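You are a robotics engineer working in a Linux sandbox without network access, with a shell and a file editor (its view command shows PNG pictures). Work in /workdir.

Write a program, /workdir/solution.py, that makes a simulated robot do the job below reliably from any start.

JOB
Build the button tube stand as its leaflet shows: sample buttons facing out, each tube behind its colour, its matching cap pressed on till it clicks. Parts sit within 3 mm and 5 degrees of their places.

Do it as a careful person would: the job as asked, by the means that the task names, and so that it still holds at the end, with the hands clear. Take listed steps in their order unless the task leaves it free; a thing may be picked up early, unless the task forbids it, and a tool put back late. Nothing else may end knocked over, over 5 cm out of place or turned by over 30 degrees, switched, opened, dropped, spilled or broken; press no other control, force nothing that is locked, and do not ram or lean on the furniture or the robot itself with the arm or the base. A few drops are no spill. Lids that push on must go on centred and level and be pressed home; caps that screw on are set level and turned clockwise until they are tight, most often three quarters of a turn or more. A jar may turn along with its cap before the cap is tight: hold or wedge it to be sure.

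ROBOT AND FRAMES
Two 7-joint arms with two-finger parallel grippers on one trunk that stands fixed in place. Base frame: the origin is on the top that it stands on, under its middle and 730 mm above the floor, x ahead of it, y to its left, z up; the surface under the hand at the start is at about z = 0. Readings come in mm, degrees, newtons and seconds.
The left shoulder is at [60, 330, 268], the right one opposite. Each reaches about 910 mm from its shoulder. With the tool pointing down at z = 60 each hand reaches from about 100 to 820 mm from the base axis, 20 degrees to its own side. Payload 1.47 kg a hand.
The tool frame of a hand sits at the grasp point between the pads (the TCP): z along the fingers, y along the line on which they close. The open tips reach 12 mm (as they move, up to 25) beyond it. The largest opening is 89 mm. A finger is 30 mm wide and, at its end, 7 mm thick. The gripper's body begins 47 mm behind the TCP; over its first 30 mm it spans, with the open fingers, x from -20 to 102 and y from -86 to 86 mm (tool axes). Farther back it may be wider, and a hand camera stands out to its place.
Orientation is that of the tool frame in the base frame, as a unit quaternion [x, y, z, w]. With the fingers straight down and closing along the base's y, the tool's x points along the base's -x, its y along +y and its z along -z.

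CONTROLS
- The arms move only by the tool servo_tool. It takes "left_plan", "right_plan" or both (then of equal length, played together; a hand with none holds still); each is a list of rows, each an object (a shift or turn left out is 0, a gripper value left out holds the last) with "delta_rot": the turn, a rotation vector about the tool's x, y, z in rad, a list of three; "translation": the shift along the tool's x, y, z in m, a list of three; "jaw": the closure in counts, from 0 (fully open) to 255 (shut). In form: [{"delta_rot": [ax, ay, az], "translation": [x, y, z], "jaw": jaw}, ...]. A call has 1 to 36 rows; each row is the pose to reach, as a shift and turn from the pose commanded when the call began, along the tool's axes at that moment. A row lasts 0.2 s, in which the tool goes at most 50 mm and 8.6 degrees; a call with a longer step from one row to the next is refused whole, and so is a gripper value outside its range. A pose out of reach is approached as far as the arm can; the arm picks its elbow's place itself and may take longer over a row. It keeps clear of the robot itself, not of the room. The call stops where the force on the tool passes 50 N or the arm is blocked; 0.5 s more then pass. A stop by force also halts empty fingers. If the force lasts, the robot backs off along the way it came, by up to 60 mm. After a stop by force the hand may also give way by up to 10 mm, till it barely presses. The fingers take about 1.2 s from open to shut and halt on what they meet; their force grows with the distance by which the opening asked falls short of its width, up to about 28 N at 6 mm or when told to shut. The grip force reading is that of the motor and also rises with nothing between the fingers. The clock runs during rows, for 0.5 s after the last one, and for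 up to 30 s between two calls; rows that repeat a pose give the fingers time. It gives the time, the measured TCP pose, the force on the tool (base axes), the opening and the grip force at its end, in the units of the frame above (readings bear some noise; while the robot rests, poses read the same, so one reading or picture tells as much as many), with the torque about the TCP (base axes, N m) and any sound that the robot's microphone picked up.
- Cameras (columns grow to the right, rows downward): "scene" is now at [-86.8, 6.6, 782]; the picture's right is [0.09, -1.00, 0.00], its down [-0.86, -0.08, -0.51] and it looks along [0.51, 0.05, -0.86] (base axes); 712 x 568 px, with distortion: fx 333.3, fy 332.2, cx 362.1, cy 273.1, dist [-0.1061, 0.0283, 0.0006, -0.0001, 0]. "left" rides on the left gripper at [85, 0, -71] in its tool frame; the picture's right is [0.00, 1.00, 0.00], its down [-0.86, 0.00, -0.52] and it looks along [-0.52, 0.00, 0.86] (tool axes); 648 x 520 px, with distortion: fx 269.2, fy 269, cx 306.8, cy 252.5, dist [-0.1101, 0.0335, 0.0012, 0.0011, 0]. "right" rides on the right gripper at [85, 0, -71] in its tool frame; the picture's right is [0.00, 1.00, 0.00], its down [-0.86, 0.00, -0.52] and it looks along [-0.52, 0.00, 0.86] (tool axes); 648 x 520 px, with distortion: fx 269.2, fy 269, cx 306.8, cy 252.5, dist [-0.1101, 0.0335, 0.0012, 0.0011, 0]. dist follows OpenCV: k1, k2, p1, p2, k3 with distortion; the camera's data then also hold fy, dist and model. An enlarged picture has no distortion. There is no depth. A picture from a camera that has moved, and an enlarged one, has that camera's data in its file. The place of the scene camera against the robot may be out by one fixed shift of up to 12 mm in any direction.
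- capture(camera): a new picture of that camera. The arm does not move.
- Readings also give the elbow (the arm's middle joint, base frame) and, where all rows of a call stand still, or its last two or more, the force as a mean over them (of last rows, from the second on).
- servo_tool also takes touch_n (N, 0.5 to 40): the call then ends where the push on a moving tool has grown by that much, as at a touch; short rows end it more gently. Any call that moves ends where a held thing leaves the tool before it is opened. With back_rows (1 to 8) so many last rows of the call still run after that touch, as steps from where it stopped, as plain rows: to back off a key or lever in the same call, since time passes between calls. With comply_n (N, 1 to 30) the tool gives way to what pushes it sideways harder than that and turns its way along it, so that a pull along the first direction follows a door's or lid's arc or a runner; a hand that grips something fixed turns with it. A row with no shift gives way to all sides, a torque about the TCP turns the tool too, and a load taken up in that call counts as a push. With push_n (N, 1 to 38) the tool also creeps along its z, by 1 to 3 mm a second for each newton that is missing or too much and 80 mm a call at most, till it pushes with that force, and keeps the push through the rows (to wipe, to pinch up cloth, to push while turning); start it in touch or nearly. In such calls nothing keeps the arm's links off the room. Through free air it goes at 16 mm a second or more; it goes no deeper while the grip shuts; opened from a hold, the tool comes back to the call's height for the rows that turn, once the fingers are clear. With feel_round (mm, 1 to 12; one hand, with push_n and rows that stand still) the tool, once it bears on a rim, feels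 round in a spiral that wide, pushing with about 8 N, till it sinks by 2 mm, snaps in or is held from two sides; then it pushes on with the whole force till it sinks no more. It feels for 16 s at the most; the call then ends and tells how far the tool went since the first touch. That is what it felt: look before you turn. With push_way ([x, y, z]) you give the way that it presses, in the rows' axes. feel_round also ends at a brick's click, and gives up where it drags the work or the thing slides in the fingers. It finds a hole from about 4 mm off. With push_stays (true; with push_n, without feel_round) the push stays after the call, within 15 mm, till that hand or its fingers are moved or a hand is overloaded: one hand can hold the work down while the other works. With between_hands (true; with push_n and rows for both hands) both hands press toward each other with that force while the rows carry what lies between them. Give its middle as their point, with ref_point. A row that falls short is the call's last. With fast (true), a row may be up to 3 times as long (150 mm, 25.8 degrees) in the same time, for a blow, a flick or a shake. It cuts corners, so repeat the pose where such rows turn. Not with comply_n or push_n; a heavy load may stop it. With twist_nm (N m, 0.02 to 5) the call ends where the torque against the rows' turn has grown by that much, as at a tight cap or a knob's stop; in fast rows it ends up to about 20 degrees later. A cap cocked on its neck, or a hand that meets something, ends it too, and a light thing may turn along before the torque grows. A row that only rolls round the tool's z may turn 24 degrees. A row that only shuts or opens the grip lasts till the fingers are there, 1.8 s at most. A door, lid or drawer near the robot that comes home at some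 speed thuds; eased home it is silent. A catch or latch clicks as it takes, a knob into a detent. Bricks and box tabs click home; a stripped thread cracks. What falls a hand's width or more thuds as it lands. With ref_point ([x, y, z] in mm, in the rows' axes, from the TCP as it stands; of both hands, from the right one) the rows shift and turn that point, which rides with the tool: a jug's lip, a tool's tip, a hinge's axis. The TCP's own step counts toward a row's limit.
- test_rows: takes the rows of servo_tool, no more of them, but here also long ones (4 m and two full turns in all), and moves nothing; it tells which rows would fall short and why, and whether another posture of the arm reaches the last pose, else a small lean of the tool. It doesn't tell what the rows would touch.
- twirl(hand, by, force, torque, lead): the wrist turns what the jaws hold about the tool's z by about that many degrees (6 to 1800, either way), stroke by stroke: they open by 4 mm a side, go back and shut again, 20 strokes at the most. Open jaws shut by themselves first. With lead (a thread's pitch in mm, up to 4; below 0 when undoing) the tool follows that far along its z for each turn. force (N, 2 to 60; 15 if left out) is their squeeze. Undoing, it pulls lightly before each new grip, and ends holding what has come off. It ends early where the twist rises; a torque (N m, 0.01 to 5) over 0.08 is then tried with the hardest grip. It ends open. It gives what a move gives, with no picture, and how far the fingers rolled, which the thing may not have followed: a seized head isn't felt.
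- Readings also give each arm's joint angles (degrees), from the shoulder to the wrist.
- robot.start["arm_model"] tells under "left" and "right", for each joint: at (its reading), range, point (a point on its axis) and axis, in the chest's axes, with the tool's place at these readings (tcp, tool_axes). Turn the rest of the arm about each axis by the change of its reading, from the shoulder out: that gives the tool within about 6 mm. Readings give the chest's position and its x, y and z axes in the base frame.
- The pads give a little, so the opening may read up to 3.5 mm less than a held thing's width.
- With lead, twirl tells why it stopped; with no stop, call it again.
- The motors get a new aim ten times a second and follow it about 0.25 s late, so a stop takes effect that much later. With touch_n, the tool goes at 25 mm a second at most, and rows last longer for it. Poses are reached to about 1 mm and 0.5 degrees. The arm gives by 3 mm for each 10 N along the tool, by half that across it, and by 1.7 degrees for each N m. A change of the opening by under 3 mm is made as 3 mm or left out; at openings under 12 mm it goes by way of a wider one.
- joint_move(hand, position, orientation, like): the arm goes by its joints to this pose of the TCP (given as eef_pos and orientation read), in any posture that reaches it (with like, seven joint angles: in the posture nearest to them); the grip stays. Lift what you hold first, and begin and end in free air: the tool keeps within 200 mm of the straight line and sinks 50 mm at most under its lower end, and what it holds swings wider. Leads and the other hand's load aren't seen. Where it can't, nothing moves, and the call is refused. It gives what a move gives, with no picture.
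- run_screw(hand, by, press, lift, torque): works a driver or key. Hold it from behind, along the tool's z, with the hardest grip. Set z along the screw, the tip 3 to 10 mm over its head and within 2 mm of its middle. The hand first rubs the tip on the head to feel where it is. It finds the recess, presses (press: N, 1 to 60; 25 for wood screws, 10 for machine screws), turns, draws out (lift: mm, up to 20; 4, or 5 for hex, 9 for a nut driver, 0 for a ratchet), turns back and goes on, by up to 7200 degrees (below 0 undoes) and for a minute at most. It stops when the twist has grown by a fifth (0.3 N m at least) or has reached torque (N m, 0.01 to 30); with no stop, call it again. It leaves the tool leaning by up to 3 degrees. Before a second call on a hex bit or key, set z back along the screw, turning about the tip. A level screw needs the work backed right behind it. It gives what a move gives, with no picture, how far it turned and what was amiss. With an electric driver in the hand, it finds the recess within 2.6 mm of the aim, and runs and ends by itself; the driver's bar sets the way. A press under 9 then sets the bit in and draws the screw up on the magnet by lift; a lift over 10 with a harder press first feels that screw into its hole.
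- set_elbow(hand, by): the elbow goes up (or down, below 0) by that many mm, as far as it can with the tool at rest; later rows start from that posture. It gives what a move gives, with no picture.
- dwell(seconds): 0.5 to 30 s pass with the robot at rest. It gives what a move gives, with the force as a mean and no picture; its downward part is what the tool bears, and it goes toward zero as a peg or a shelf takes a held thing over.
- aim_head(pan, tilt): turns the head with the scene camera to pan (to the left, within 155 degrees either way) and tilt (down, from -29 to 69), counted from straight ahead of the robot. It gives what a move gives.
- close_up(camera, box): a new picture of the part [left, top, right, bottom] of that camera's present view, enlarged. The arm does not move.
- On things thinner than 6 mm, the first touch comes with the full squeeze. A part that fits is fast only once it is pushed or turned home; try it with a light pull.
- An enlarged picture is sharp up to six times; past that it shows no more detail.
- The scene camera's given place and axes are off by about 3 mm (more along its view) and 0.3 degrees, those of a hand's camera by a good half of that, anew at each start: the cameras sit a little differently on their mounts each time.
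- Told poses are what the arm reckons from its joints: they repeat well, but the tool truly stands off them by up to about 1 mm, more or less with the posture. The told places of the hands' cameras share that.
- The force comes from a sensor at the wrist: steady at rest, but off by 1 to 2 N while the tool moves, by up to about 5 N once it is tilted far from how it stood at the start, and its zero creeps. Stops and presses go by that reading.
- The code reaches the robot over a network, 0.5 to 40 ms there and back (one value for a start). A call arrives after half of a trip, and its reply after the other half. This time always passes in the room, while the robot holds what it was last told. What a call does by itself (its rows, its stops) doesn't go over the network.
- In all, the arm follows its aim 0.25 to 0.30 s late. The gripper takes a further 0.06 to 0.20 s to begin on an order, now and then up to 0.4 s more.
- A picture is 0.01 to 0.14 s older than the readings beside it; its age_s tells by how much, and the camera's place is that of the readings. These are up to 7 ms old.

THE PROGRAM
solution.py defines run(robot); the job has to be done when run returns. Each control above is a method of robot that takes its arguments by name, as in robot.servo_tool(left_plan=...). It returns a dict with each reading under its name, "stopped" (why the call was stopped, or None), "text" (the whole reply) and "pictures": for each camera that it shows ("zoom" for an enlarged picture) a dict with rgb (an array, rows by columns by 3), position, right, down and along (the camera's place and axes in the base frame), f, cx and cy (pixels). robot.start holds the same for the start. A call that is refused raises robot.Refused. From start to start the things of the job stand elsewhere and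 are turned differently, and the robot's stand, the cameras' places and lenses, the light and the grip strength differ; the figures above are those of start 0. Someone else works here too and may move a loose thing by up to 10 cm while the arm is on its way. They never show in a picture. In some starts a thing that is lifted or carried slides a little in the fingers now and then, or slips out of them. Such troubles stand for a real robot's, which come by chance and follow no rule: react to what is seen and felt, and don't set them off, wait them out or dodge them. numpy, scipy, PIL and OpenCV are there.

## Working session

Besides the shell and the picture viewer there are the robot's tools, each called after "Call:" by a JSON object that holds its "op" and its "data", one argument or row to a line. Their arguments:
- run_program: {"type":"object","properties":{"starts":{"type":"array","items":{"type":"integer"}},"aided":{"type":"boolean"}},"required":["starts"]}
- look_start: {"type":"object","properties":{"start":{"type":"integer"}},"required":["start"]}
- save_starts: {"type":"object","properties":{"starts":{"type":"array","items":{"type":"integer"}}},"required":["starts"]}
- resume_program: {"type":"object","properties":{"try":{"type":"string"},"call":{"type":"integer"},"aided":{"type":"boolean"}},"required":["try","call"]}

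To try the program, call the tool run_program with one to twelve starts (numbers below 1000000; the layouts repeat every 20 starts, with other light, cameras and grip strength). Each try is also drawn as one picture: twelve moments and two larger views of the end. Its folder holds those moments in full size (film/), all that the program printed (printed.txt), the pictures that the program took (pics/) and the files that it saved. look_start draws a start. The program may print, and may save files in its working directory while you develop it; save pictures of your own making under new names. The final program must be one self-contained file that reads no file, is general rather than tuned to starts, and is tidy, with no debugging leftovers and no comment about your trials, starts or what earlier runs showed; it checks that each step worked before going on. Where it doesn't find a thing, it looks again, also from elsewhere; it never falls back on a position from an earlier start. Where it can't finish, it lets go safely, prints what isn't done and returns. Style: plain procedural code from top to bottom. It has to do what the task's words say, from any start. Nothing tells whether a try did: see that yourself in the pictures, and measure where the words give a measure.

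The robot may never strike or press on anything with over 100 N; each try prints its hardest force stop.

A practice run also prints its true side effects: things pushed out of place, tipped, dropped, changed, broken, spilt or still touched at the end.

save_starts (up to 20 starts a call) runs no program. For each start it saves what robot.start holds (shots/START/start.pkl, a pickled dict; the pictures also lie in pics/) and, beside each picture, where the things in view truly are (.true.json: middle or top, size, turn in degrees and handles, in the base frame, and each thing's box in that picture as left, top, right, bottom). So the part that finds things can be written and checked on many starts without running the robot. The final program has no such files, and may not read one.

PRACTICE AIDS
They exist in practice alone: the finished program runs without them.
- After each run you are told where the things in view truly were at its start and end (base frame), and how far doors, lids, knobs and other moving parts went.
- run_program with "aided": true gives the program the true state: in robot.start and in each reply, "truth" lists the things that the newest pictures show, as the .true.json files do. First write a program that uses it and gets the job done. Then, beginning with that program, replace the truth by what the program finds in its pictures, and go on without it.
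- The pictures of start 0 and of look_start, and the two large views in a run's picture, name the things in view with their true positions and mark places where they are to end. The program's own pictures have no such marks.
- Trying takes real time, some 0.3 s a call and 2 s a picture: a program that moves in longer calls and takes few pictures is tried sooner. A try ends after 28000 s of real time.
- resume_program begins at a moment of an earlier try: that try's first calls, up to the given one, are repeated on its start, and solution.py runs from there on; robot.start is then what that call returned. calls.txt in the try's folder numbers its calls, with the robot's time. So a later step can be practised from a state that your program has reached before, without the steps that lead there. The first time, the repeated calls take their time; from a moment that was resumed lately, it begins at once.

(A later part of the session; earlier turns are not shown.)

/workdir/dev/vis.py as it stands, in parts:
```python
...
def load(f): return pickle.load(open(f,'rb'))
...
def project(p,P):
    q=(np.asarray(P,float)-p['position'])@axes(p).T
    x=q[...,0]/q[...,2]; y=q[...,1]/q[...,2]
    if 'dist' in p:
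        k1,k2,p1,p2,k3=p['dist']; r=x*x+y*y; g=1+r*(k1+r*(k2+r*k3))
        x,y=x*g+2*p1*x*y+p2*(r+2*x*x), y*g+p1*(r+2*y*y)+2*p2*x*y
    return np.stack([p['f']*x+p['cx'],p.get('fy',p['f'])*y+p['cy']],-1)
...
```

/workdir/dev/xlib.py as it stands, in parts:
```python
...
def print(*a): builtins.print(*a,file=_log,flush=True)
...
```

View /workdir/v.png

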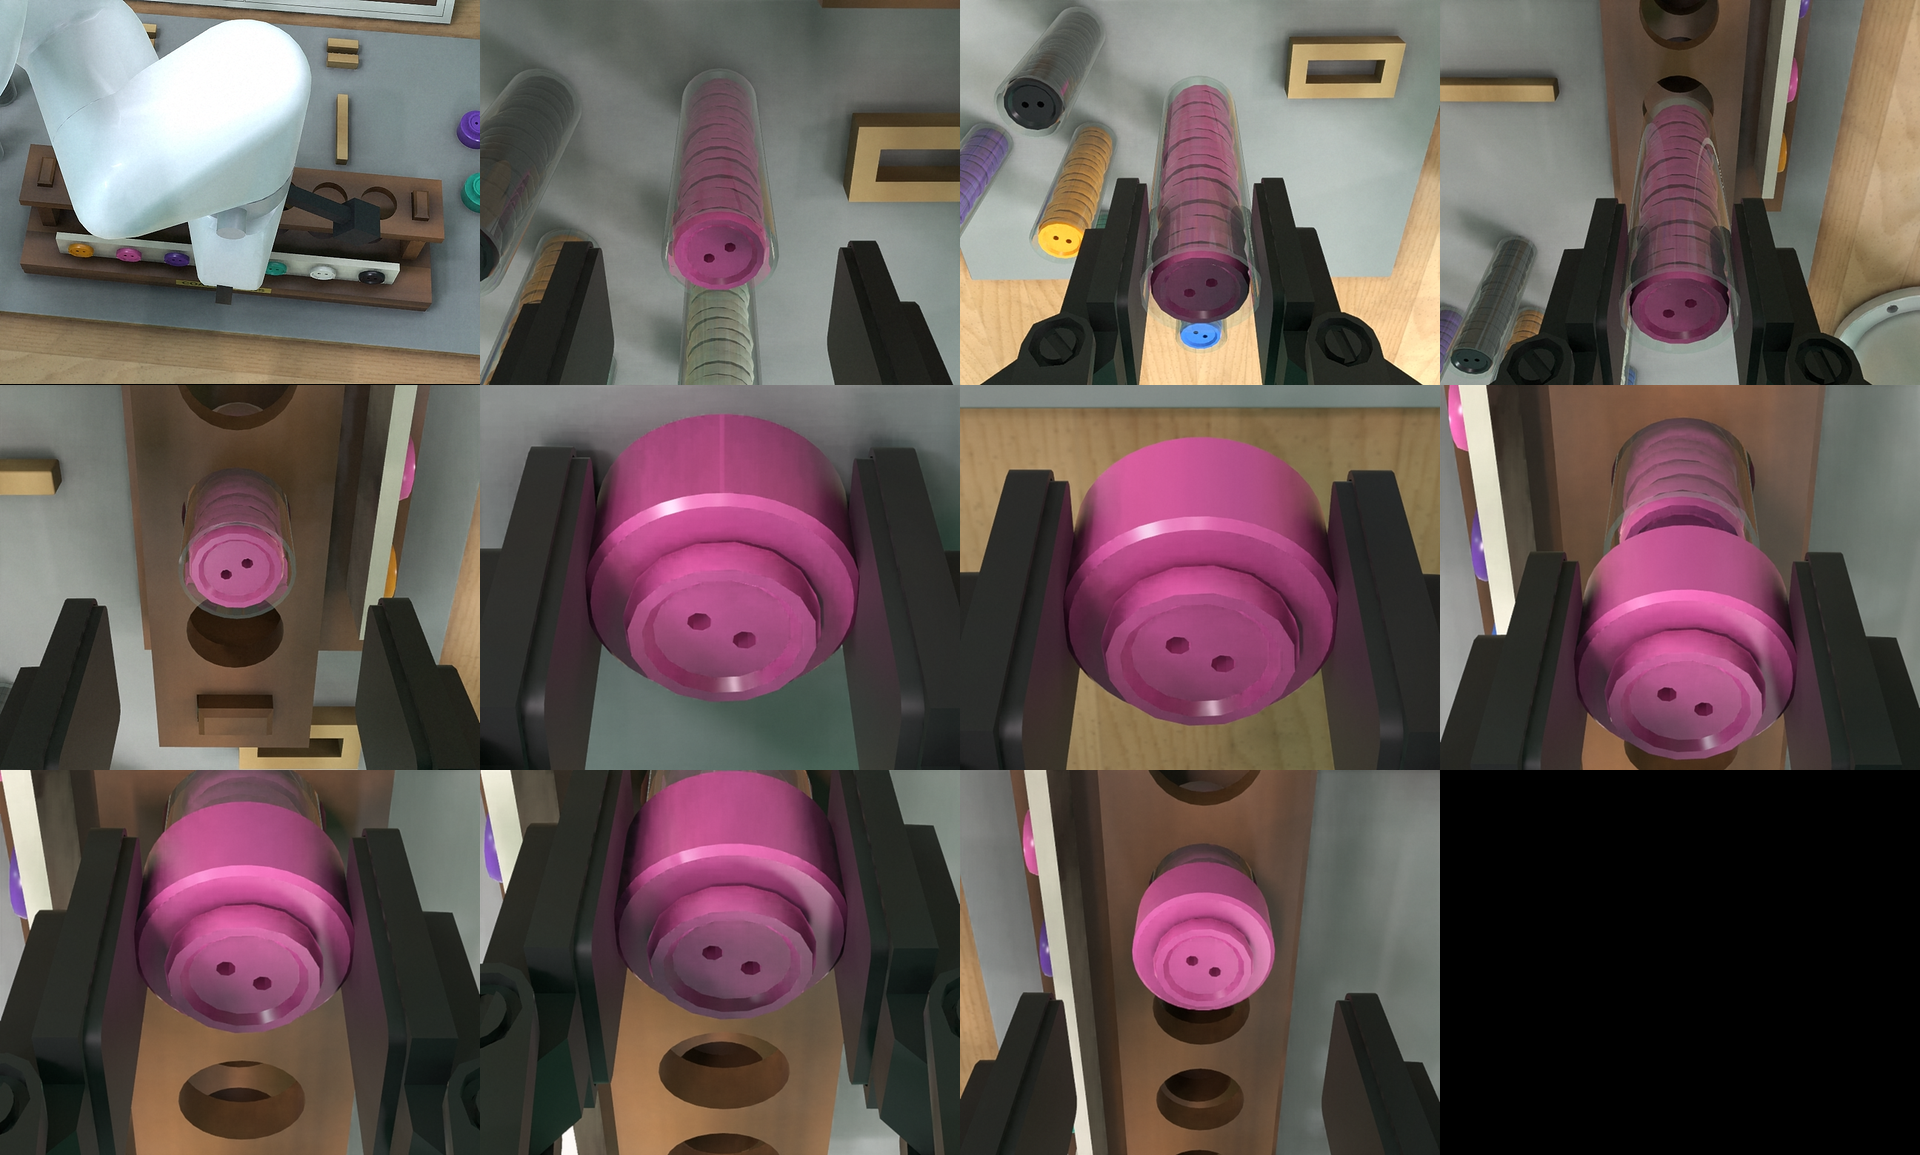

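Call:
{"op": "save_starts", "data": {
  "starts": [20,21,22,23,24,25,26,27,28,29,30,31,32,33,34,35,36,37,38,39]
}}

```text
shots/20: start.pkl, pics/000_scene.true.json, pics/000_right.true.json, pics/000_left.true.json
shots/21: start.pkl, pics/000_scene.true.json, pics/000_right.true.json, pics/000_left.true.json
shots/22: start.pkl, pics/000_scene.true.json, pics/000_right.true.json, pics/000_left.true.json
shots/23: start.pkl, pics/000_scene.true.json, pics/000_right.true.json, pics/000_left.true.json
shots/24: start.pkl, pics/000_scene.true.json, pics/000_right.true.json, pics/000_left.true.json
shots/25: start.pkl, pics/000_scene.true.json, pics/000_right.true.json, pics/000_left.true.json
shots/26: start.pkl, pics/000_scene.true.json, pics/000_right.true.json, pics/000_left.true.json
shots/27: start.pkl, pics/000_scene.true.json, pics/000_right.true.json, pics/000_left.true.json
shots/28: start.pkl, pics/000_scene.true.json, pics/000_right.true.json, pics/000_left.true.json
shots/29: start.pkl, pics/000_scene.true.json, pics/000_right.true.json, pics/000_left.true.json
shots/30: start.pkl, pics/000_scene.true.json, pics/000_right.true.json, pics/000_left.true.json
shots/31: start.pkl, pics/000_scene.true.json, pics/000_right.true.json, pics/000_left.true.json
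shots/32: start.pkl, pics/000_scene.true.json, pics/000_right.true.json, pics/000_left.true.json
shots/33: start.pkl, pics/000_scene.true.json, pics/000_right.true.json, pics/000_left.true.json
shots/34: start.pkl, pics/000_scene.true.json, pics/000_right.true.json, pics/000_left.true.json
shots/35: start.pkl, pics/000_scene.true.json, pics/000_right.true.json, pics/000_left.true.json
shots/36: start.pkl, pics/000_scene.true.json, pics/000_right.true.json, pics/000_left.true.json
shots/37: start.pkl, pics/000_scene.true.json, pics/000_right.true.json, pics/000_left.true.json
shots/38: start.pkl, pics/000_scene.true.json, pics/000_right.true.json, pics/000_left.true.json
shots/39: start.pkl, pics/000_scene.true.json, pics/000_right.true.json, pics/000_left.true.json
```

```bash
cd /workdir/dev; cat > colstat.py <<'EOF'
from vis import *
import json, collections
np.set_printoptions(precision=2,suppress=True,linewidth=200)
def truths(s):
    d={}
    for c in ['scene','left','right']:
        for t in json.load(open(f'/workdir/shots/{s}/pics/000_{c}.true.json'))['things']: d[(t['name'],tuple(t['centre']))]=t
    return list(d.values())
if __name__=='__main__':
  D=collections.defaultdict(list)
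  for s in range(40):
    st=load(f'../shots/{s}/start.pkl'); T=truths(s); pl=[t for t in T if t['name']=='holed plate'][0]['centre']; o=np.array([pl[0]-355,pl[1],0.])
    for cam in ['left','right']:
        p=st['pictures'][cam]
        def samp(P):
            uv=project(p,P)
            if not(5<uv[0]<640 and 3<uv[1]<290): return None
            u,v=np.round(uv).astype(int); return np.median(p['rgb'][v-2:v+3,u-2:u+3].reshape(-1,3),0)
        m=[samp(o+[x,y,9]) for x in(310,405) for y in range(-180,181,30)]+[samp(o+[x,y,9]) for x in(250,335,460) for y in(-400,-330)]; m=[v for v in m if v is not None]
        if len(m)<3: continue
        m=np.median(m,0); D['mat'].append(m/128)
        pts=[(t['name'],np.array(t['centre'])+[0,0,43 if 'button' in t['name'] else 9]) for t in T if 'tube' in t['name']]
        pts+=[(t['name']+' side',np.array(t['centre'])+[0,0,10]) for t in T if 'button' in t['name']]
        pts+=[('white tube cap',o+[300,-365,28]),('black tube cap',o+[365,-295,28]),('base',o+[280,20,33]),('base',o+[225,-100,33]),('plate',o+[335,20,31]),('table',o+[300,-470,3]),('table',o+[520,-330,3]),('well',o+[252,40,25]),('end',o+[220,245,60]),('end',o+[220,-245,60]),('strip',o+[440,0,53])]
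        for n,P in pts:
            c=samp(P)
            if c is not None: D[n].append(c/m)
  for n,v in sorted(D.items()):
    v=np.array(v); hsv=cv2.cvtColor(v[None].astype(np.float32),cv2.COLOR_RGB2HSV)[0]
    print(f'{n:26s}',len(v),'rgb',np.median(v,0),'H',np.percentile(hsv[:,0],[5,50,95]).round(),'S',np.percentile(hsv[:,1],[5,50,95]),'V',np.percentile(hsv[:,2],[5,50,95]))
EOF
python3 colstat.py; cd ..; python3 -c "
from PIL import Image
W=Image.new('RGB',(5*400,4*280))
for s in range(20):
    im=Image.open(f'shots/{s+20}/pics/000_scene.png').crop((170,110,570,390))
    W.paste(im,((s%5)*400,(s//5)*280))
W.resize((1500,840)).save('v.png')
"
```

```text
base                       119 rgb [1.17 0.86 0.68] H [15. 22. 24.] S [0.28 0.41 0.47] V [0.99 1.17 1.32]
black button tube          54 rgb [0.46 0.46 0.49] H [173. 260. 308.] S [0.04 0.07 0.23] V [0.32 0.49 0.85]
black button tube side     54 rgb [0.54 0.54 0.55] H [ 28. 255. 321.] S [0.02 0.05 0.09] V [0.36 0.55 0.88]
black tube cap             53 rgb [0.31 0.35 0.35] H [167. 204. 289.] S [0.02 0.09 0.31] V [0.29 0.35 1.05]
blue button tube           37 rgb [0.61 1.1  1.92] H [216. 218. 220.] S [0.63 0.69 0.71] V [1.27 1.92 2.15]
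blue button tube side      39 rgb [0.56 0.68 0.91] H [217. 219. 224.] S [0.33 0.39 0.42] V [0.8  0.91 1.02]
blue tube cap              56 rgb [0.47 0.92 1.68] H [217. 218. 219.] S [0.68 0.72 0.74] V [1.48 1.68 1.81]
end                        46 rgb [0.86 0.62 0.44] H [19. 24. 40.] S [0.39 0.49 0.53] V [0.39 0.86 1.16]
mat                        80 rgb [0.89 0.91 0.86] H [ 37.  86. 200.] S [0.03 0.06 0.12] V [0.76 0.91 1.11]
orange button tube         41 rgb [2.05 1.48 0.48] H [34. 37. 40.] S [0.6  0.77 0.86] V [1.6  2.05 2.43]
orange button tube side    50 rgb [1.08 0.81 0.51] H [28. 32. 35.] S [0.47 0.54 0.61] V [0.93 1.08 1.52]
orange tube cap            44 rgb [1.93 1.3  0.37] H [32. 36. 38.] S [0.61 0.8  0.85] V [1.71 1.93 2.06]
pink button tube           45 rgb [1.86 0.97 1.51] H [317. 324. 327.] S [0.31 0.49 0.54] V [1.53 1.86 2.23]
pink button tube side      53 rgb [1.57 0.77 1.22] H [321. 328. 336.] S [0.33 0.46 0.54] V [0.92 1.57 2.  ]
pink tube cap              38 rgb [1.81 0.81 1.4 ] H [321. 325. 326.] S [0.53 0.55 0.57] V [1.67 1.81 1.94]
plate                      76 rgb [1.13 0.81 0.62] H [20. 23. 24.] S [0.39 0.44 0.49] V [1.02 1.13 1.23]
purple button tube         51 rgb [1.11 0.69 1.64] H [264. 267. 269.] S [0.54 0.59 0.6 ] V [1.28 1.64 1.8 ]
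purple button tube side    54 rgb [0.74 0.63 0.89] H [258. 264. 270.] S [0.23 0.3  0.36] V [0.73 0.89 1.07]
purple tube cap            61 rgb [1.01 0.63 1.48] H [265. 267. 268.] S [0.51 0.58 0.6 ] V [1.38 1.48 1.6 ]
strip                      75 rgb [1.7  1.68 1.6 ] H [35. 49. 97.] S [0.03 0.07 0.11] V [1.12 1.7  1.99]
table                      102 rgb [1.5  1.24 0.9 ] H [31. 34. 39.] S [0.37 0.4  0.42] V [1.2  1.5  1.67]
teal button tube           40 rgb [0.44 1.67 1.52] H [169. 172. 173.] S [0.69 0.74 0.77] V [1.23 1.67 1.79]
teal button tube side      40 rgb [0.55 0.88 0.75] H [149. 156. 160.] S [0.31 0.36 0.42] V [0.78 0.88 0.99]
teal tube cap              58 rgb [0.56 1.58 1.44] H [169. 171. 173.] S [0.38 0.64 0.77] V [1.4  1.58 1.71]
well                       65 rgb [0.65 0.52 0.51] H [  1.  10. 358.] S [0.16 0.22 0.31] V [0.55 0.65 0.76]
white button tube          39 rgb [1.96 1.94 1.97] H [ 28.  87. 348.] S [0.02 0.05 0.09] V [1.58 1.98 2.32]
white button tube side     39 rgb [1.06 1.07 0.97] H [53. 73. 96.] S [0.06 0.09 0.12] V [0.97 1.08 1.45]
white tube cap             39 rgb [1.82 1.81 1.74] H [ 26.  68. 216.] S [0.02 0.05 0.07] V [1.62 1.83 1.92]
```

View /workdir/v.png

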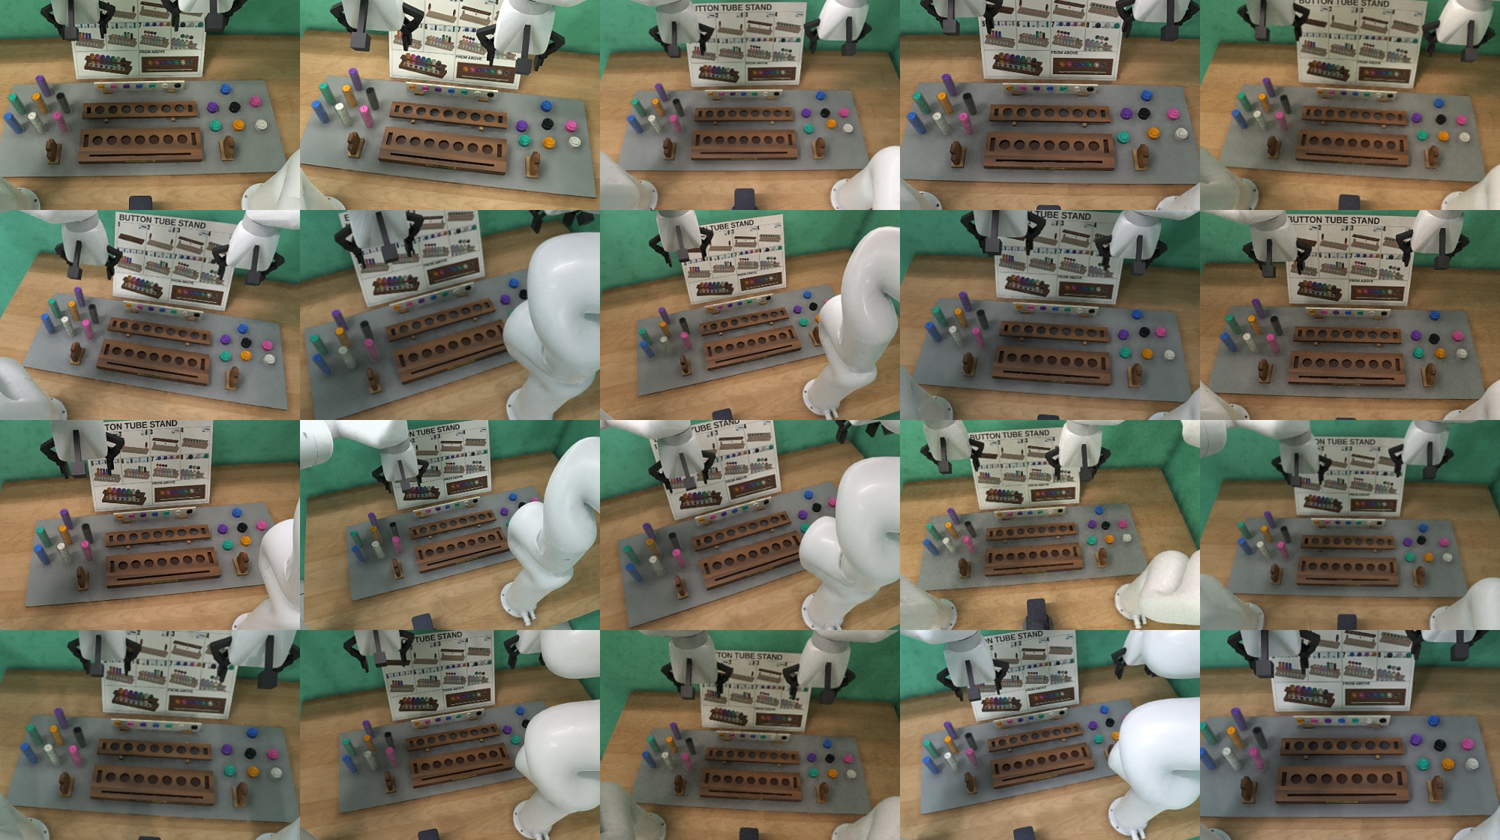

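```bash
cd /workdir; ls; ls dev runs shots | head -100; cat dev/xlib.py
```

```text
all_scene.png
dev
pics
runs
shots
solution.py
start0
v.png
v1.png
v2.png
dev:
ba1.py
cal0.pkl
colstat.py
e1.py
e2.py
e3.py
e4.py
e5.py
e6.py
kin.py
mont.py
vis.py
xlib.py

runs:
002_start0
003_start6
004_start0
005_start0
006_start0
007_start0
008_start0
009_start0

shots:
0
1
10
11
12
13
14
15
16
17
18
19
2
20
21
22
23
24
25
26
27
28
29
3
30
31
32
33
34
35
36
37
38
39
4
5
6
7
8
9
import numpy as np, pickle, time
from scipy.spatial.transform import Rotation as Rot
from PIL import Image
R0=np.diag([-1.,1.,-1.])
S={}
def down(yaw): return Rot.from_euler('z',yaw,degrees=True).as_matrix()@R0
def pose(h):
    r=S['now']; return np.array(r[h+'_eef_pos'],float), Rot.from_quat(r[h+'_orientation']).as_matrix()
def call(name,**k):
    r=getattr(S['robot'],name)(**k)
    if 'left_eef_pos' in r: S['now']=r
    return r
def move(h,p,Rm=None,step=40,jaw=None,hold=0,**k):
    p0,Ra=pose(h)
    if Rm is None: Rm=Ra
    if np.isscalar(Rm): Rm=down(Rm)
    d=Ra.T@(np.array(p,float)-p0); w=Rot.from_matrix(Ra.T@Rm).as_rotvec()
    n=int(max(1,np.ceil(np.linalg.norm(d)/step),np.ceil(np.degrees(np.linalg.norm(w))/8)))
    rows=[{'translation':list(d*min(i+1,n)/n/1000),'delta_rot':list(w*min(i+1,n)/n)} for i in range(n+hold)]
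    if jaw is not None: rows[0]['jaw']=jaw
    r=call('servo_tool',**{h+'_plan':rows},**k)
    show(h,p)
    return r
def show(h,p=None):
    r=S['now']; q,Rm=pose(h)
    e=Rot.from_matrix(Rm@R0.T).as_euler('xyz',degrees=True)
    print(h,'t',r['clock'],'goal',None if p is None else np.round(p,1),'at',q,np.round(e,2),'F',r[h+'_wrist_force'],'M',r[h+'_moment'],'w',r[h+'_gripper_width'],r[h+'_grasp_force'],'J',r[h+'_joint angles'],'stop',r['stopped'],{k:v for k,v in r.items() if 'sound' in k or 'heard' in k})
def jaw(h,j,n=1):
    r=call('servo_tool',**{h+'_plan':[{'jaw':j}]*n}); show(h); return r
def snap(cam,name,box=None):
    r=call('capture',camera=cam) if box is None else call('close_up',camera=cam,box=[float(b) for b in box])
    p=dict(r['pictures'][cam if box is None else 'zoom'])
    if cam!='scene': p['tcp'],p['R']=pose(cam); p['width']=S['now'][cam+'_gripper_width']
    p['cam']=cam
    pickle.dump(p,open(name+'.pkl','wb')); Image.fromarray(p['rgb']).save(name+'.png')
    return p
def jmove(h,p,yaw):
    s=1 if h=='left' else -1
    j1=-s*np.degrees(np.arctan2(p[1]-s*330,p[0]-60))
    j7=(j1-180+s*yaw+180)%360-180
    r=call('joint_move',hand=h,position=[float(v) for v in p],orientation=list(Rot.from_matrix(down(yaw)).as_quat()),like=[j1,-15,0,110,0,80,j7])
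    show(h,p); return r
def init(robot):
    S['robot']=robot; S['now']=robot.start
import builtins
_log=open('log.txt','w')
def print(*a): builtins.print(*a,file=_log,flush=True)
np.set_printoptions(precision=2,suppress=True,linewidth=200)
def proj_cam(h,P):
    p,Rm=pose(h); q=(np.array(P,float)-p)@Rm-np.array([85,0,-71.]); A=np.array([[0,1,0],[-.856,0,-.5171],[-.5171,0,.856]]); q=A@q
    x,y=q[:2]/q[2]; r=x*x+y*y; g=1-.1101*r+.0335*r*r
    return np.array([269.2*x*g+306.8,269*y*g+252.5])
def zoom(h,name,P,w):
    u,v=proj_cam(h,P); u=np.clip(u,w/2,648-w/2); v=np.clip(v,w*.4,520-w*.4)
    return snap(h,name,[u-w/2,v-w*.4,u+w/2,v+w*.4])
def natural(h,p,yaw):
    s=1 if h=='left' else -1
    j1=-s*np.degrees(np.arctan2(p[1]-s*330,p[0]-60)); r=np.hypot(p[1]-s*330,p[0]-60)-76; z=p[2]+246.7-268.2
    L1,L2=np.hypot(52.5,293),np.hypot(77.5,342.5); D=np.hypot(r,z)
    d1=np.arctan2(r,z)-np.arccos(np.clip((L1*L1+D*D-L2*L2)/(2*L1*D),-1,1)); bend=np.arccos(np.clip((D*D-L1*L1-L2*L2)/(2*L1*L2),-1,1))
    j2=np.degrees(d1-np.arctan2(52.5,293)); j4=np.degrees(d1+bend+np.arctan2(77.5,342.5))-j2
    return [float(v) for v in [j1,j2,0,j4,0,180-j2-j4,(j1+s*yaw)%360-180]]
def jmove(h,p,yaw):
    q=natural(h,p,yaw); print('like',np.round(q))
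    r=call('joint_move',hand=h,position=[float(v) for v in p],orientation=list(Rot.from_matrix(down(yaw)).as_quat()),like=q)
    show(h,p); return r
def show(h,p=None):
    r=S['now']; q,Rm=pose(h)
    e=Rot.from_matrix(Rm@R0.T).as_euler('xyz',degrees=True)
    print(h[0],r['clock'],'' if p is None else np.round(p,1),'at',q,np.round(e,2),'F',r[h+'_wrist_force'],'M',r[h+'_moment'],'w',r[h+'_gripper_width'],r[h+'_grasp_force'],'J',np.round(r[h+'_joint angles']).astype(int),'E',np.round(r[h+'_elbow']).astype(int),r['stopped'] or '',{k:v for k,v in r.items() if k not in S['robot'].start and 'allow' not in k} or '')
def cnt(w): return int(round(np.interp(w,[0,26,46.7,68.1,88.8],[255,180,120,60,0])))
def yaw_of(h):
    R=pose(h)[1]; return np.degrees(np.arctan2(-R[1,0],-R[0,0]))%360
def exact(h,p,yaw,tol=.35,n=6):
    for i in range(n):
        q,Rm=pose(h); e=np.array(p,float)-q
        if np.abs(e[:2]).max()<tol: return
        move(h,q+e*[1,1,0]+[0,0,e[2]],yaw)
def full(r): print('   TEXT:',' | '.join(l for l in r['text'].split('\n') if not l.startswith(('left','right','chest','head','clock','truth')) )[:500])
def truth_old(h,name):
    r=call('capture',camera='scene'); print([ (t['name'],t['centre'],t['yaw'],t['tilt']) for t in r['truth'] if name in t['name']] if isinstance(r['truth'],list) else r['truth'])
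def truth(h,name):
    r=call('capture',camera=h); print([ (t['name'],t['centre'],t['yaw'],t['tilt']) for t in r['truth'] if name in t['name']])
```

```bash
cd /workdir; cat dev/vis.py dev/ba1.py dev/kin.py dev/colstat.py dev/mont.py; cat dev/e6.py
```

```text
import numpy as np, cv2, pickle
def load(f): return pickle.load(open(f,'rb'))
def axes(p):
    A=np.array([p['right'],p['down'],p['along']],float)
    u,_,v=np.linalg.svd(A); return u@v
def project(p,P):
    q=(np.asarray(P,float)-p['position'])@axes(p).T
    x=q[...,0]/q[...,2]; y=q[...,1]/q[...,2]
    if 'dist' in p:
        k1,k2,p1,p2,k3=p['dist']; r=x*x+y*y; g=1+r*(k1+r*(k2+r*k3))
        x,y=x*g+2*p1*x*y+p2*(r+2*x*x), y*g+p1*(r+2*y*y)+2*p2*x*y
    return np.stack([p['f']*x+p['cx'],p.get('fy',p['f'])*y+p['cy']],-1)
def ray(p,uv):
    uv=np.asarray(uv,float).reshape(-1,2)
    K=np.array([[p['f'],0,p['cx']],[0,p.get('fy',p['f']),p['cy']],[0,0,1]])
    n=cv2.undistortPointsIter(uv[:,None],K,np.array(p.get('dist',np.zeros(5)),float),None,None,(3,50,1e-9))[:,0]
    d=np.c_[n,np.ones(len(n))]@axes(p); return d/np.linalg.norm(d,axis=1)[:,None]
def hit(p,uv,z,ax=2):
    d=ray(p,uv); return p['position']+d*((z-p['position'][ax])/d[:,ax])[:,None]
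def tri(obs):
    A=np.zeros((3,3));b=np.zeros(3)
    for p,uv in obs:
        d=ray(p,uv)[0];M=np.eye(3)-np.outer(d,d);A+=M;b+=M@p['position']
    return np.linalg.solve(A,b)
def rect(p,z,x0,x1,y0,y1,s,grid=10):
    xs=x1-np.arange(int((x1-x0)*s))/s; ys=y1-np.arange(int((y1-y0)*s))/s
    X,Y=np.meshgrid(xs,ys,indexing='ij')
    uv=project(p,np.stack([X,Y,np.full_like(X,z)],-1)).astype(np.float32)
    im=cv2.remap(p['rgb'],uv[...,0],uv[...,1],cv2.INTER_CUBIC)
    if grid:
        for x in range(int(np.ceil(x0/grid))*grid,int(x1),grid):
            r=int(round((x1-x)*s)); cv2.line(im,(0,r),(8,r),(255,255,0)); cv2.putText(im,str(x),(10,r+4),0,.35,(255,255,0))
        for y in range(int(np.ceil(y0/grid))*grid,int(y1),grid):
            c=int(round((y1-y)*s)); cv2.line(im,(c,0),(c,8),(255,255,0)); cv2.putText(im,str(y),(c-10,20),0,.35,(255,255,0))
    return im
from vis import *
from scipy.optimize import least_squares
from scipy.spatial.transform import Rotation as Rot
from scipy import ndimage as ndi
np.set_printoptions(precision=2,suppress=True,linewidth=160)
d='../runs/004_start0/'
pics=[(k,load(d+f'v{k}_{s}.pkl')) for k in range(8) for s in 'ab']
def circ(x,y,r,z,n=32):
    a=np.arange(n)*2*np.pi/n; N=np.c_[np.cos(a),np.sin(a),0*a]; return np.array([x,y,z])+r*N,N
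def box(x,y,a,b,z,na,nb,s=1):
    ta=(np.arange(na)+.5)/na*2-1; tb=(np.arange(nb)+.5)/nb*2-1; ta*=.85;tb*=.85
    P=[];N=[]
    for g in (1,-1):
        P+=[np.c_[x+ta*a/2,y+g*b/2+0*ta,z+0*ta],np.c_[x+g*a/2+0*tb,y+tb*b/2,z+0*tb]]
        N+=[np.tile([0,g*s,0],(na,1)),np.tile([g*s,0,0],(nb,1))]
    return np.vstack(P),np.vstack(N).astype(float)
names='bx by bz byaw wr pitch sy sa sb gx ga gb ox oa ob px py pz pyaw pr psy psa psb poa pob'.split()
x0=np.array([253,0,31,0,15,40,153,41,12.5,-46,7,282,-10,103,344, 355,0,31,0,15,153,25,12.5,52,344.])
def model(x):
    v=dict(zip(names,x))
    B=[circ(0,v['pitch']*i,v['wr'],0) for i in range(-3,4)]+[box(0,g*v['sy'],v['sa'],v['sb'],0,12,5) for g in(1,-1)]+[box(v['gx'],0,v['ga'],v['gb'],0,3,40),box(v['ox'],0,v['oa'],v['ob'],0,10,30,-1)]
    Pl=[circ(0,v['pitch']*i,v['pr'],0) for i in range(-3,4)]+[box(0,g*v['psy'],v['psa'],v['psb'],0,8,5) for g in(1,-1)]+[box(0,0,v['poa'],v['pob'],0,10,30,-1)]
    out=[]
    for L,k in((B,'b'),(Pl,'p')):
        P=np.vstack([l[0] for l in L]);N=np.vstack([l[1] for l in L]);R=Rot.from_euler('z',v[k+'yaw'],degrees=True).as_matrix()
        out.append((P@R.T+[v[k+'x'],v[k+'y'],v[k+'z']],N@R.T))
    return np.vstack([o[0] for o in out]),np.vstack([o[1] for o in out])
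def corr(p,c,e):
    q=dict(p); R=p['R']; q['position']=p['position']+R@c[:3]+e
    M=Rot.from_rotvec(R@np.radians(c[3:])).as_matrix()
    for k in('right','down','along'): q[k]=M@p[k]
    return q
def search(p,P,N,rng):
    f=p.get('_f')
    uv=project(p,P); T=np.cross([0,0,1],N); t=project(p,P+.1*T)-uv; t/=np.linalg.norm(t,axis=1)[:,None]
    n=np.c_[-t[:,1],t[:,0]]; dn=project(p,P+N)-uv; sc=(n*dn).sum(1); n*=np.sign(sc)[:,None]; sc=abs(sc)
    s=np.arange(-rng,rng+.01,.25); G=uv[:,None]+s[None,:,None]*n[:,None]
    v=np.mean([ndi.map_coordinates(f,[(G+o*t[:,None])[...,1],(G+o*t[:,None])[...,0]],order=1,cval=np.nan) for o in(-1.5,0,1.5)],0)
    g=np.gradient(v,axis=1); ok=np.isfinite(g).all(1)&((P-p['position'])@p['along']>20); g=np.nan_to_num(g)
    g=ndi.gaussian_filter1d(g,2,axis=1); i=g.argmax(1); ok&=(i>1)&(i<len(s)-2)&(g.max(1)>1.0)
    i=np.clip(i,1,len(s)-2); r=np.arange(len(i)); a,b,c=g[r,i-1],g[r,i],g[r,i+1]
    off=s[i]+.25*.5*(a-c)/np.minimum(a-2*b+c,-1e-9)
    return ok,uv+off[:,None]*n,n
for k,p in pics:
    im=p['rgb'].astype(np.float32); p['_f']=cv2.GaussianBlur(im[...,0]-.6*im[...,2],(0,0),.7)
X=np.r_[x0,np.zeros(6),np.zeros(24)]; nx=len(x0)
for rng in(14,9,5,3,3):
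    P,N=model(X[:nx]); obs=[search(corr(p,X[nx:nx+6],X[nx+6:].reshape(8,3)[k]),P,N,rng) for k,p in pics]
    def res(X):
        P,_=model(X[:nx]); out=[]
        for (k,p),(ok,uv,n) in zip(pics,obs):
            out.append(((project(corr(p,X[nx:nx+6],X[nx+6:].reshape(8,3)[k]),P[ok])-uv[ok])*n[ok]).sum(1))
        return np.r_[np.concatenate(out),X[nx+6:]*1.0,X[nx:nx+3]*.1,X[nx+3:nx+6]*1]
    s=least_squares(res,X,loss='cauchy',f_scale=max(.5,rng/6)); X=s.x
    print(rng,len(s.fun),np.median(abs(s.fun)))
print({n:round(float(v),2) for n,v in zip(names,X)}); print(X[nx:nx+6]); print(X[nx+6:].reshape(8,3))
pickle.dump(X[nx:nx+6],open('cal0.pkl','wb'))
import numpy as np, pickle
from scipy.spatial.transform import Rotation as Rot
st=pickle.load(open('/workdir/shots/0/start.pkl','rb'))
def fk(h,q):
    m=st['arm_model'][h]; P=np.array(m['point']+[m['tcp']],float); A=np.array(m['axis'],float); Rt=np.array(m['tool_axes'],float).T
    for i in range(7):
        R=Rot.from_rotvec(A[i]/np.linalg.norm(A[i])*np.radians(q[i]-m['at'][i])).as_matrix()
        P[i+1:]=(P[i+1:]-P[i])@R.T+P[i]; A[i+1:]=A[i+1:]@R.T; Rt=R@Rt
    return P+[0,0,268.2],Rt
def swivel(h,q):
    P,_=fk(h,q); s,e,w=P[0],P[3],P[4]; a=(w-s)/np.linalg.norm(w-s); up=np.array([0,0,1])-a*a[2]; up/=np.linalg.norm(up); v=e-s
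    return np.degrees(np.arctan2(v@np.cross(a,up),v@up))
from vis import *
import json, collections
np.set_printoptions(precision=2,suppress=True,linewidth=200)
def truths(s):
    d={}
    for c in ['scene','left','right']:
        for t in json.load(open(f'/workdir/shots/{s}/pics/000_{c}.true.json'))['things']: d[(t['name'],tuple(t['centre']))]=t
    return list(d.values())
if __name__=='__main__':
  D=collections.defaultdict(list)
  for s in range(40):
    st=load(f'../shots/{s}/start.pkl'); T=truths(s); pl=[t for t in T if t['name']=='holed plate'][0]['centre']; o=np.array([pl[0]-355,pl[1],0.])
    for cam in ['left','right']:
        p=st['pictures'][cam]
        def samp(P):
            uv=project(p,P)
            if not(5<uv[0]<640 and 3<uv[1]<290): return None
            u,v=np.round(uv).astype(int); return np.median(p['rgb'][v-2:v+3,u-2:u+3].reshape(-1,3),0)
        m=[samp(o+[x,y,9]) for x in(310,405) for y in range(-180,181,30)]+[samp(o+[x,y,9]) for x in(250,335,460) for y in(-400,-330)]; m=[v for v in m if v is not None]
        if len(m)<3: continue
        m=np.median(m,0); D['mat'].append(m/128)
        pts=[(t['name'],np.array(t['centre'])+[0,0,43 if 'button' in t['name'] else 9]) for t in T if 'tube' in t['name']]
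        pts+=[(t['name']+' side',np.array(t['centre'])+[0,0,10]) for t in T if 'button' in t['name']]
        pts+=[('white tube cap',o+[300,-365,28]),('black tube cap',o+[365,-295,28]),('base',o+[280,20,33]),('base',o+[225,-100,33]),('plate',o+[335,20,31]),('table',o+[300,-470,3]),('table',o+[520,-330,3]),('well',o+[252,40,25]),('end',o+[220,245,60]),('end',o+[220,-245,60]),('strip',o+[440,0,53])]
        for n,P in pts:
            c=samp(P)
            if c is not None: D[n].append(c/m)
  for n,v in sorted(D.items()):
    v=np.array(v); hsv=cv2.cvtColor(v[None].astype(np.float32),cv2.COLOR_RGB2HSV)[0]
    print(f'{n:26s}',len(v),'rgb',np.median(v,0),'H',np.percentile(hsv[:,0],[5,50,95]).round(),'S',np.percentile(hsv[:,1],[5,50,95]),'V',np.percentile(hsv[:,2],[5,50,95]))
import sys
from PIL import Image
def mont(files,cols,out,w=None):
    ims=[Image.open(f).convert('RGB') for f in files]
    if w: ims=[i.resize((w,int(i.height*w/i.width)),Image.LANCZOS) for i in ims]
    W=max(i.width for i in ims);H=max(i.height for i in ims)
    M=Image.new('RGB',(W*cols,H*((len(ims)+cols-1)//cols)))
    for k,i in enumerate(ims): M.paste(i,((k%cols)*W,(k//cols)*H))
    M.save(out)
if __name__=='__main__':
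    mont(sys.argv[3:],int(sys.argv[1]),'/workdir/v.png',int(sys.argv[2]) or None)
def run(robot):
    init(robot)
    h='left'
    r=move(h,[202.8,-1,66],90,touch_n=4)
    if pose(h)[0][2]>75:
        snap('scene','st_s',[295,255,465,360])
        r=call('servo_tool',**{h+'_plan':[{}]*3},push_n=8,feel_round=3); show(h); full(r)
    snap('scene','st_s2',[295,255,465,360])
    jaw(h,cnt(15))
    p=pose(h)[0]
    move(h,[p[0],p[1],130],90,step=15)
    truth(h,'strip');truth(h,'base')
    move(h,[300,225,190],90,jaw=cnt(48))
    move(h,[300,225,135],90)
    zoom(h,'tu_0',[300,225,70],220)
    move(h,[300,225,100],90,touch_n=8)
    jaw(h,255)
    move(h,[300,225,190],90,step=25)
    zoom(h,'tu_a',[300,225,150],260)
    move(h,[251,79,190],90,step=25)
    zoom(h,'tu_b',[251,79,140],260)
    r=move(h,[251,79,105],90,touch_n=4)
    jaw(h,cnt(48))
    move(h,[251,79,160],90)
    zoom(h,'tu_c',[251,79,110],200)
    truth(h,'pink button')
    move(h,[300,300,300],90)
    h='right'
    jmove(h,[384,-365,200],270)
    move(h,[384,-365,70],270,jaw=cnt(50))
    move(h,[384,-365,36],270,touch_n=8)
    jaw(h,255)
    zoom(h,'ca_0',[384,-365,20],130)
    move(h,[384,-365,150],270,step=25)
    zoom(h,'ca_a',[384,-365,130],130)
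    move(h,[251,79,150],270,step=25)
    zoom(h,'ca_b',[251,79,115],160)
    r=move(h,[251,79,120],270,touch_n=3)
    zoom(h,'ca_c',[251,79,115],160)
    for i in range(14):
        r=call('servo_tool',right_plan=[{'translation':[0,0,.0015]}]); show(h); full(r)
        if r['right_wrist_force'][2]>35: break
    zoom(h,'ca_d',[251,79,115],160)
    jaw(h,cnt(50))
    move(h,[251,79,170],270)
    zoom(h,'ca_e',[251,79,115],200)
    truth(h,'pink')
```

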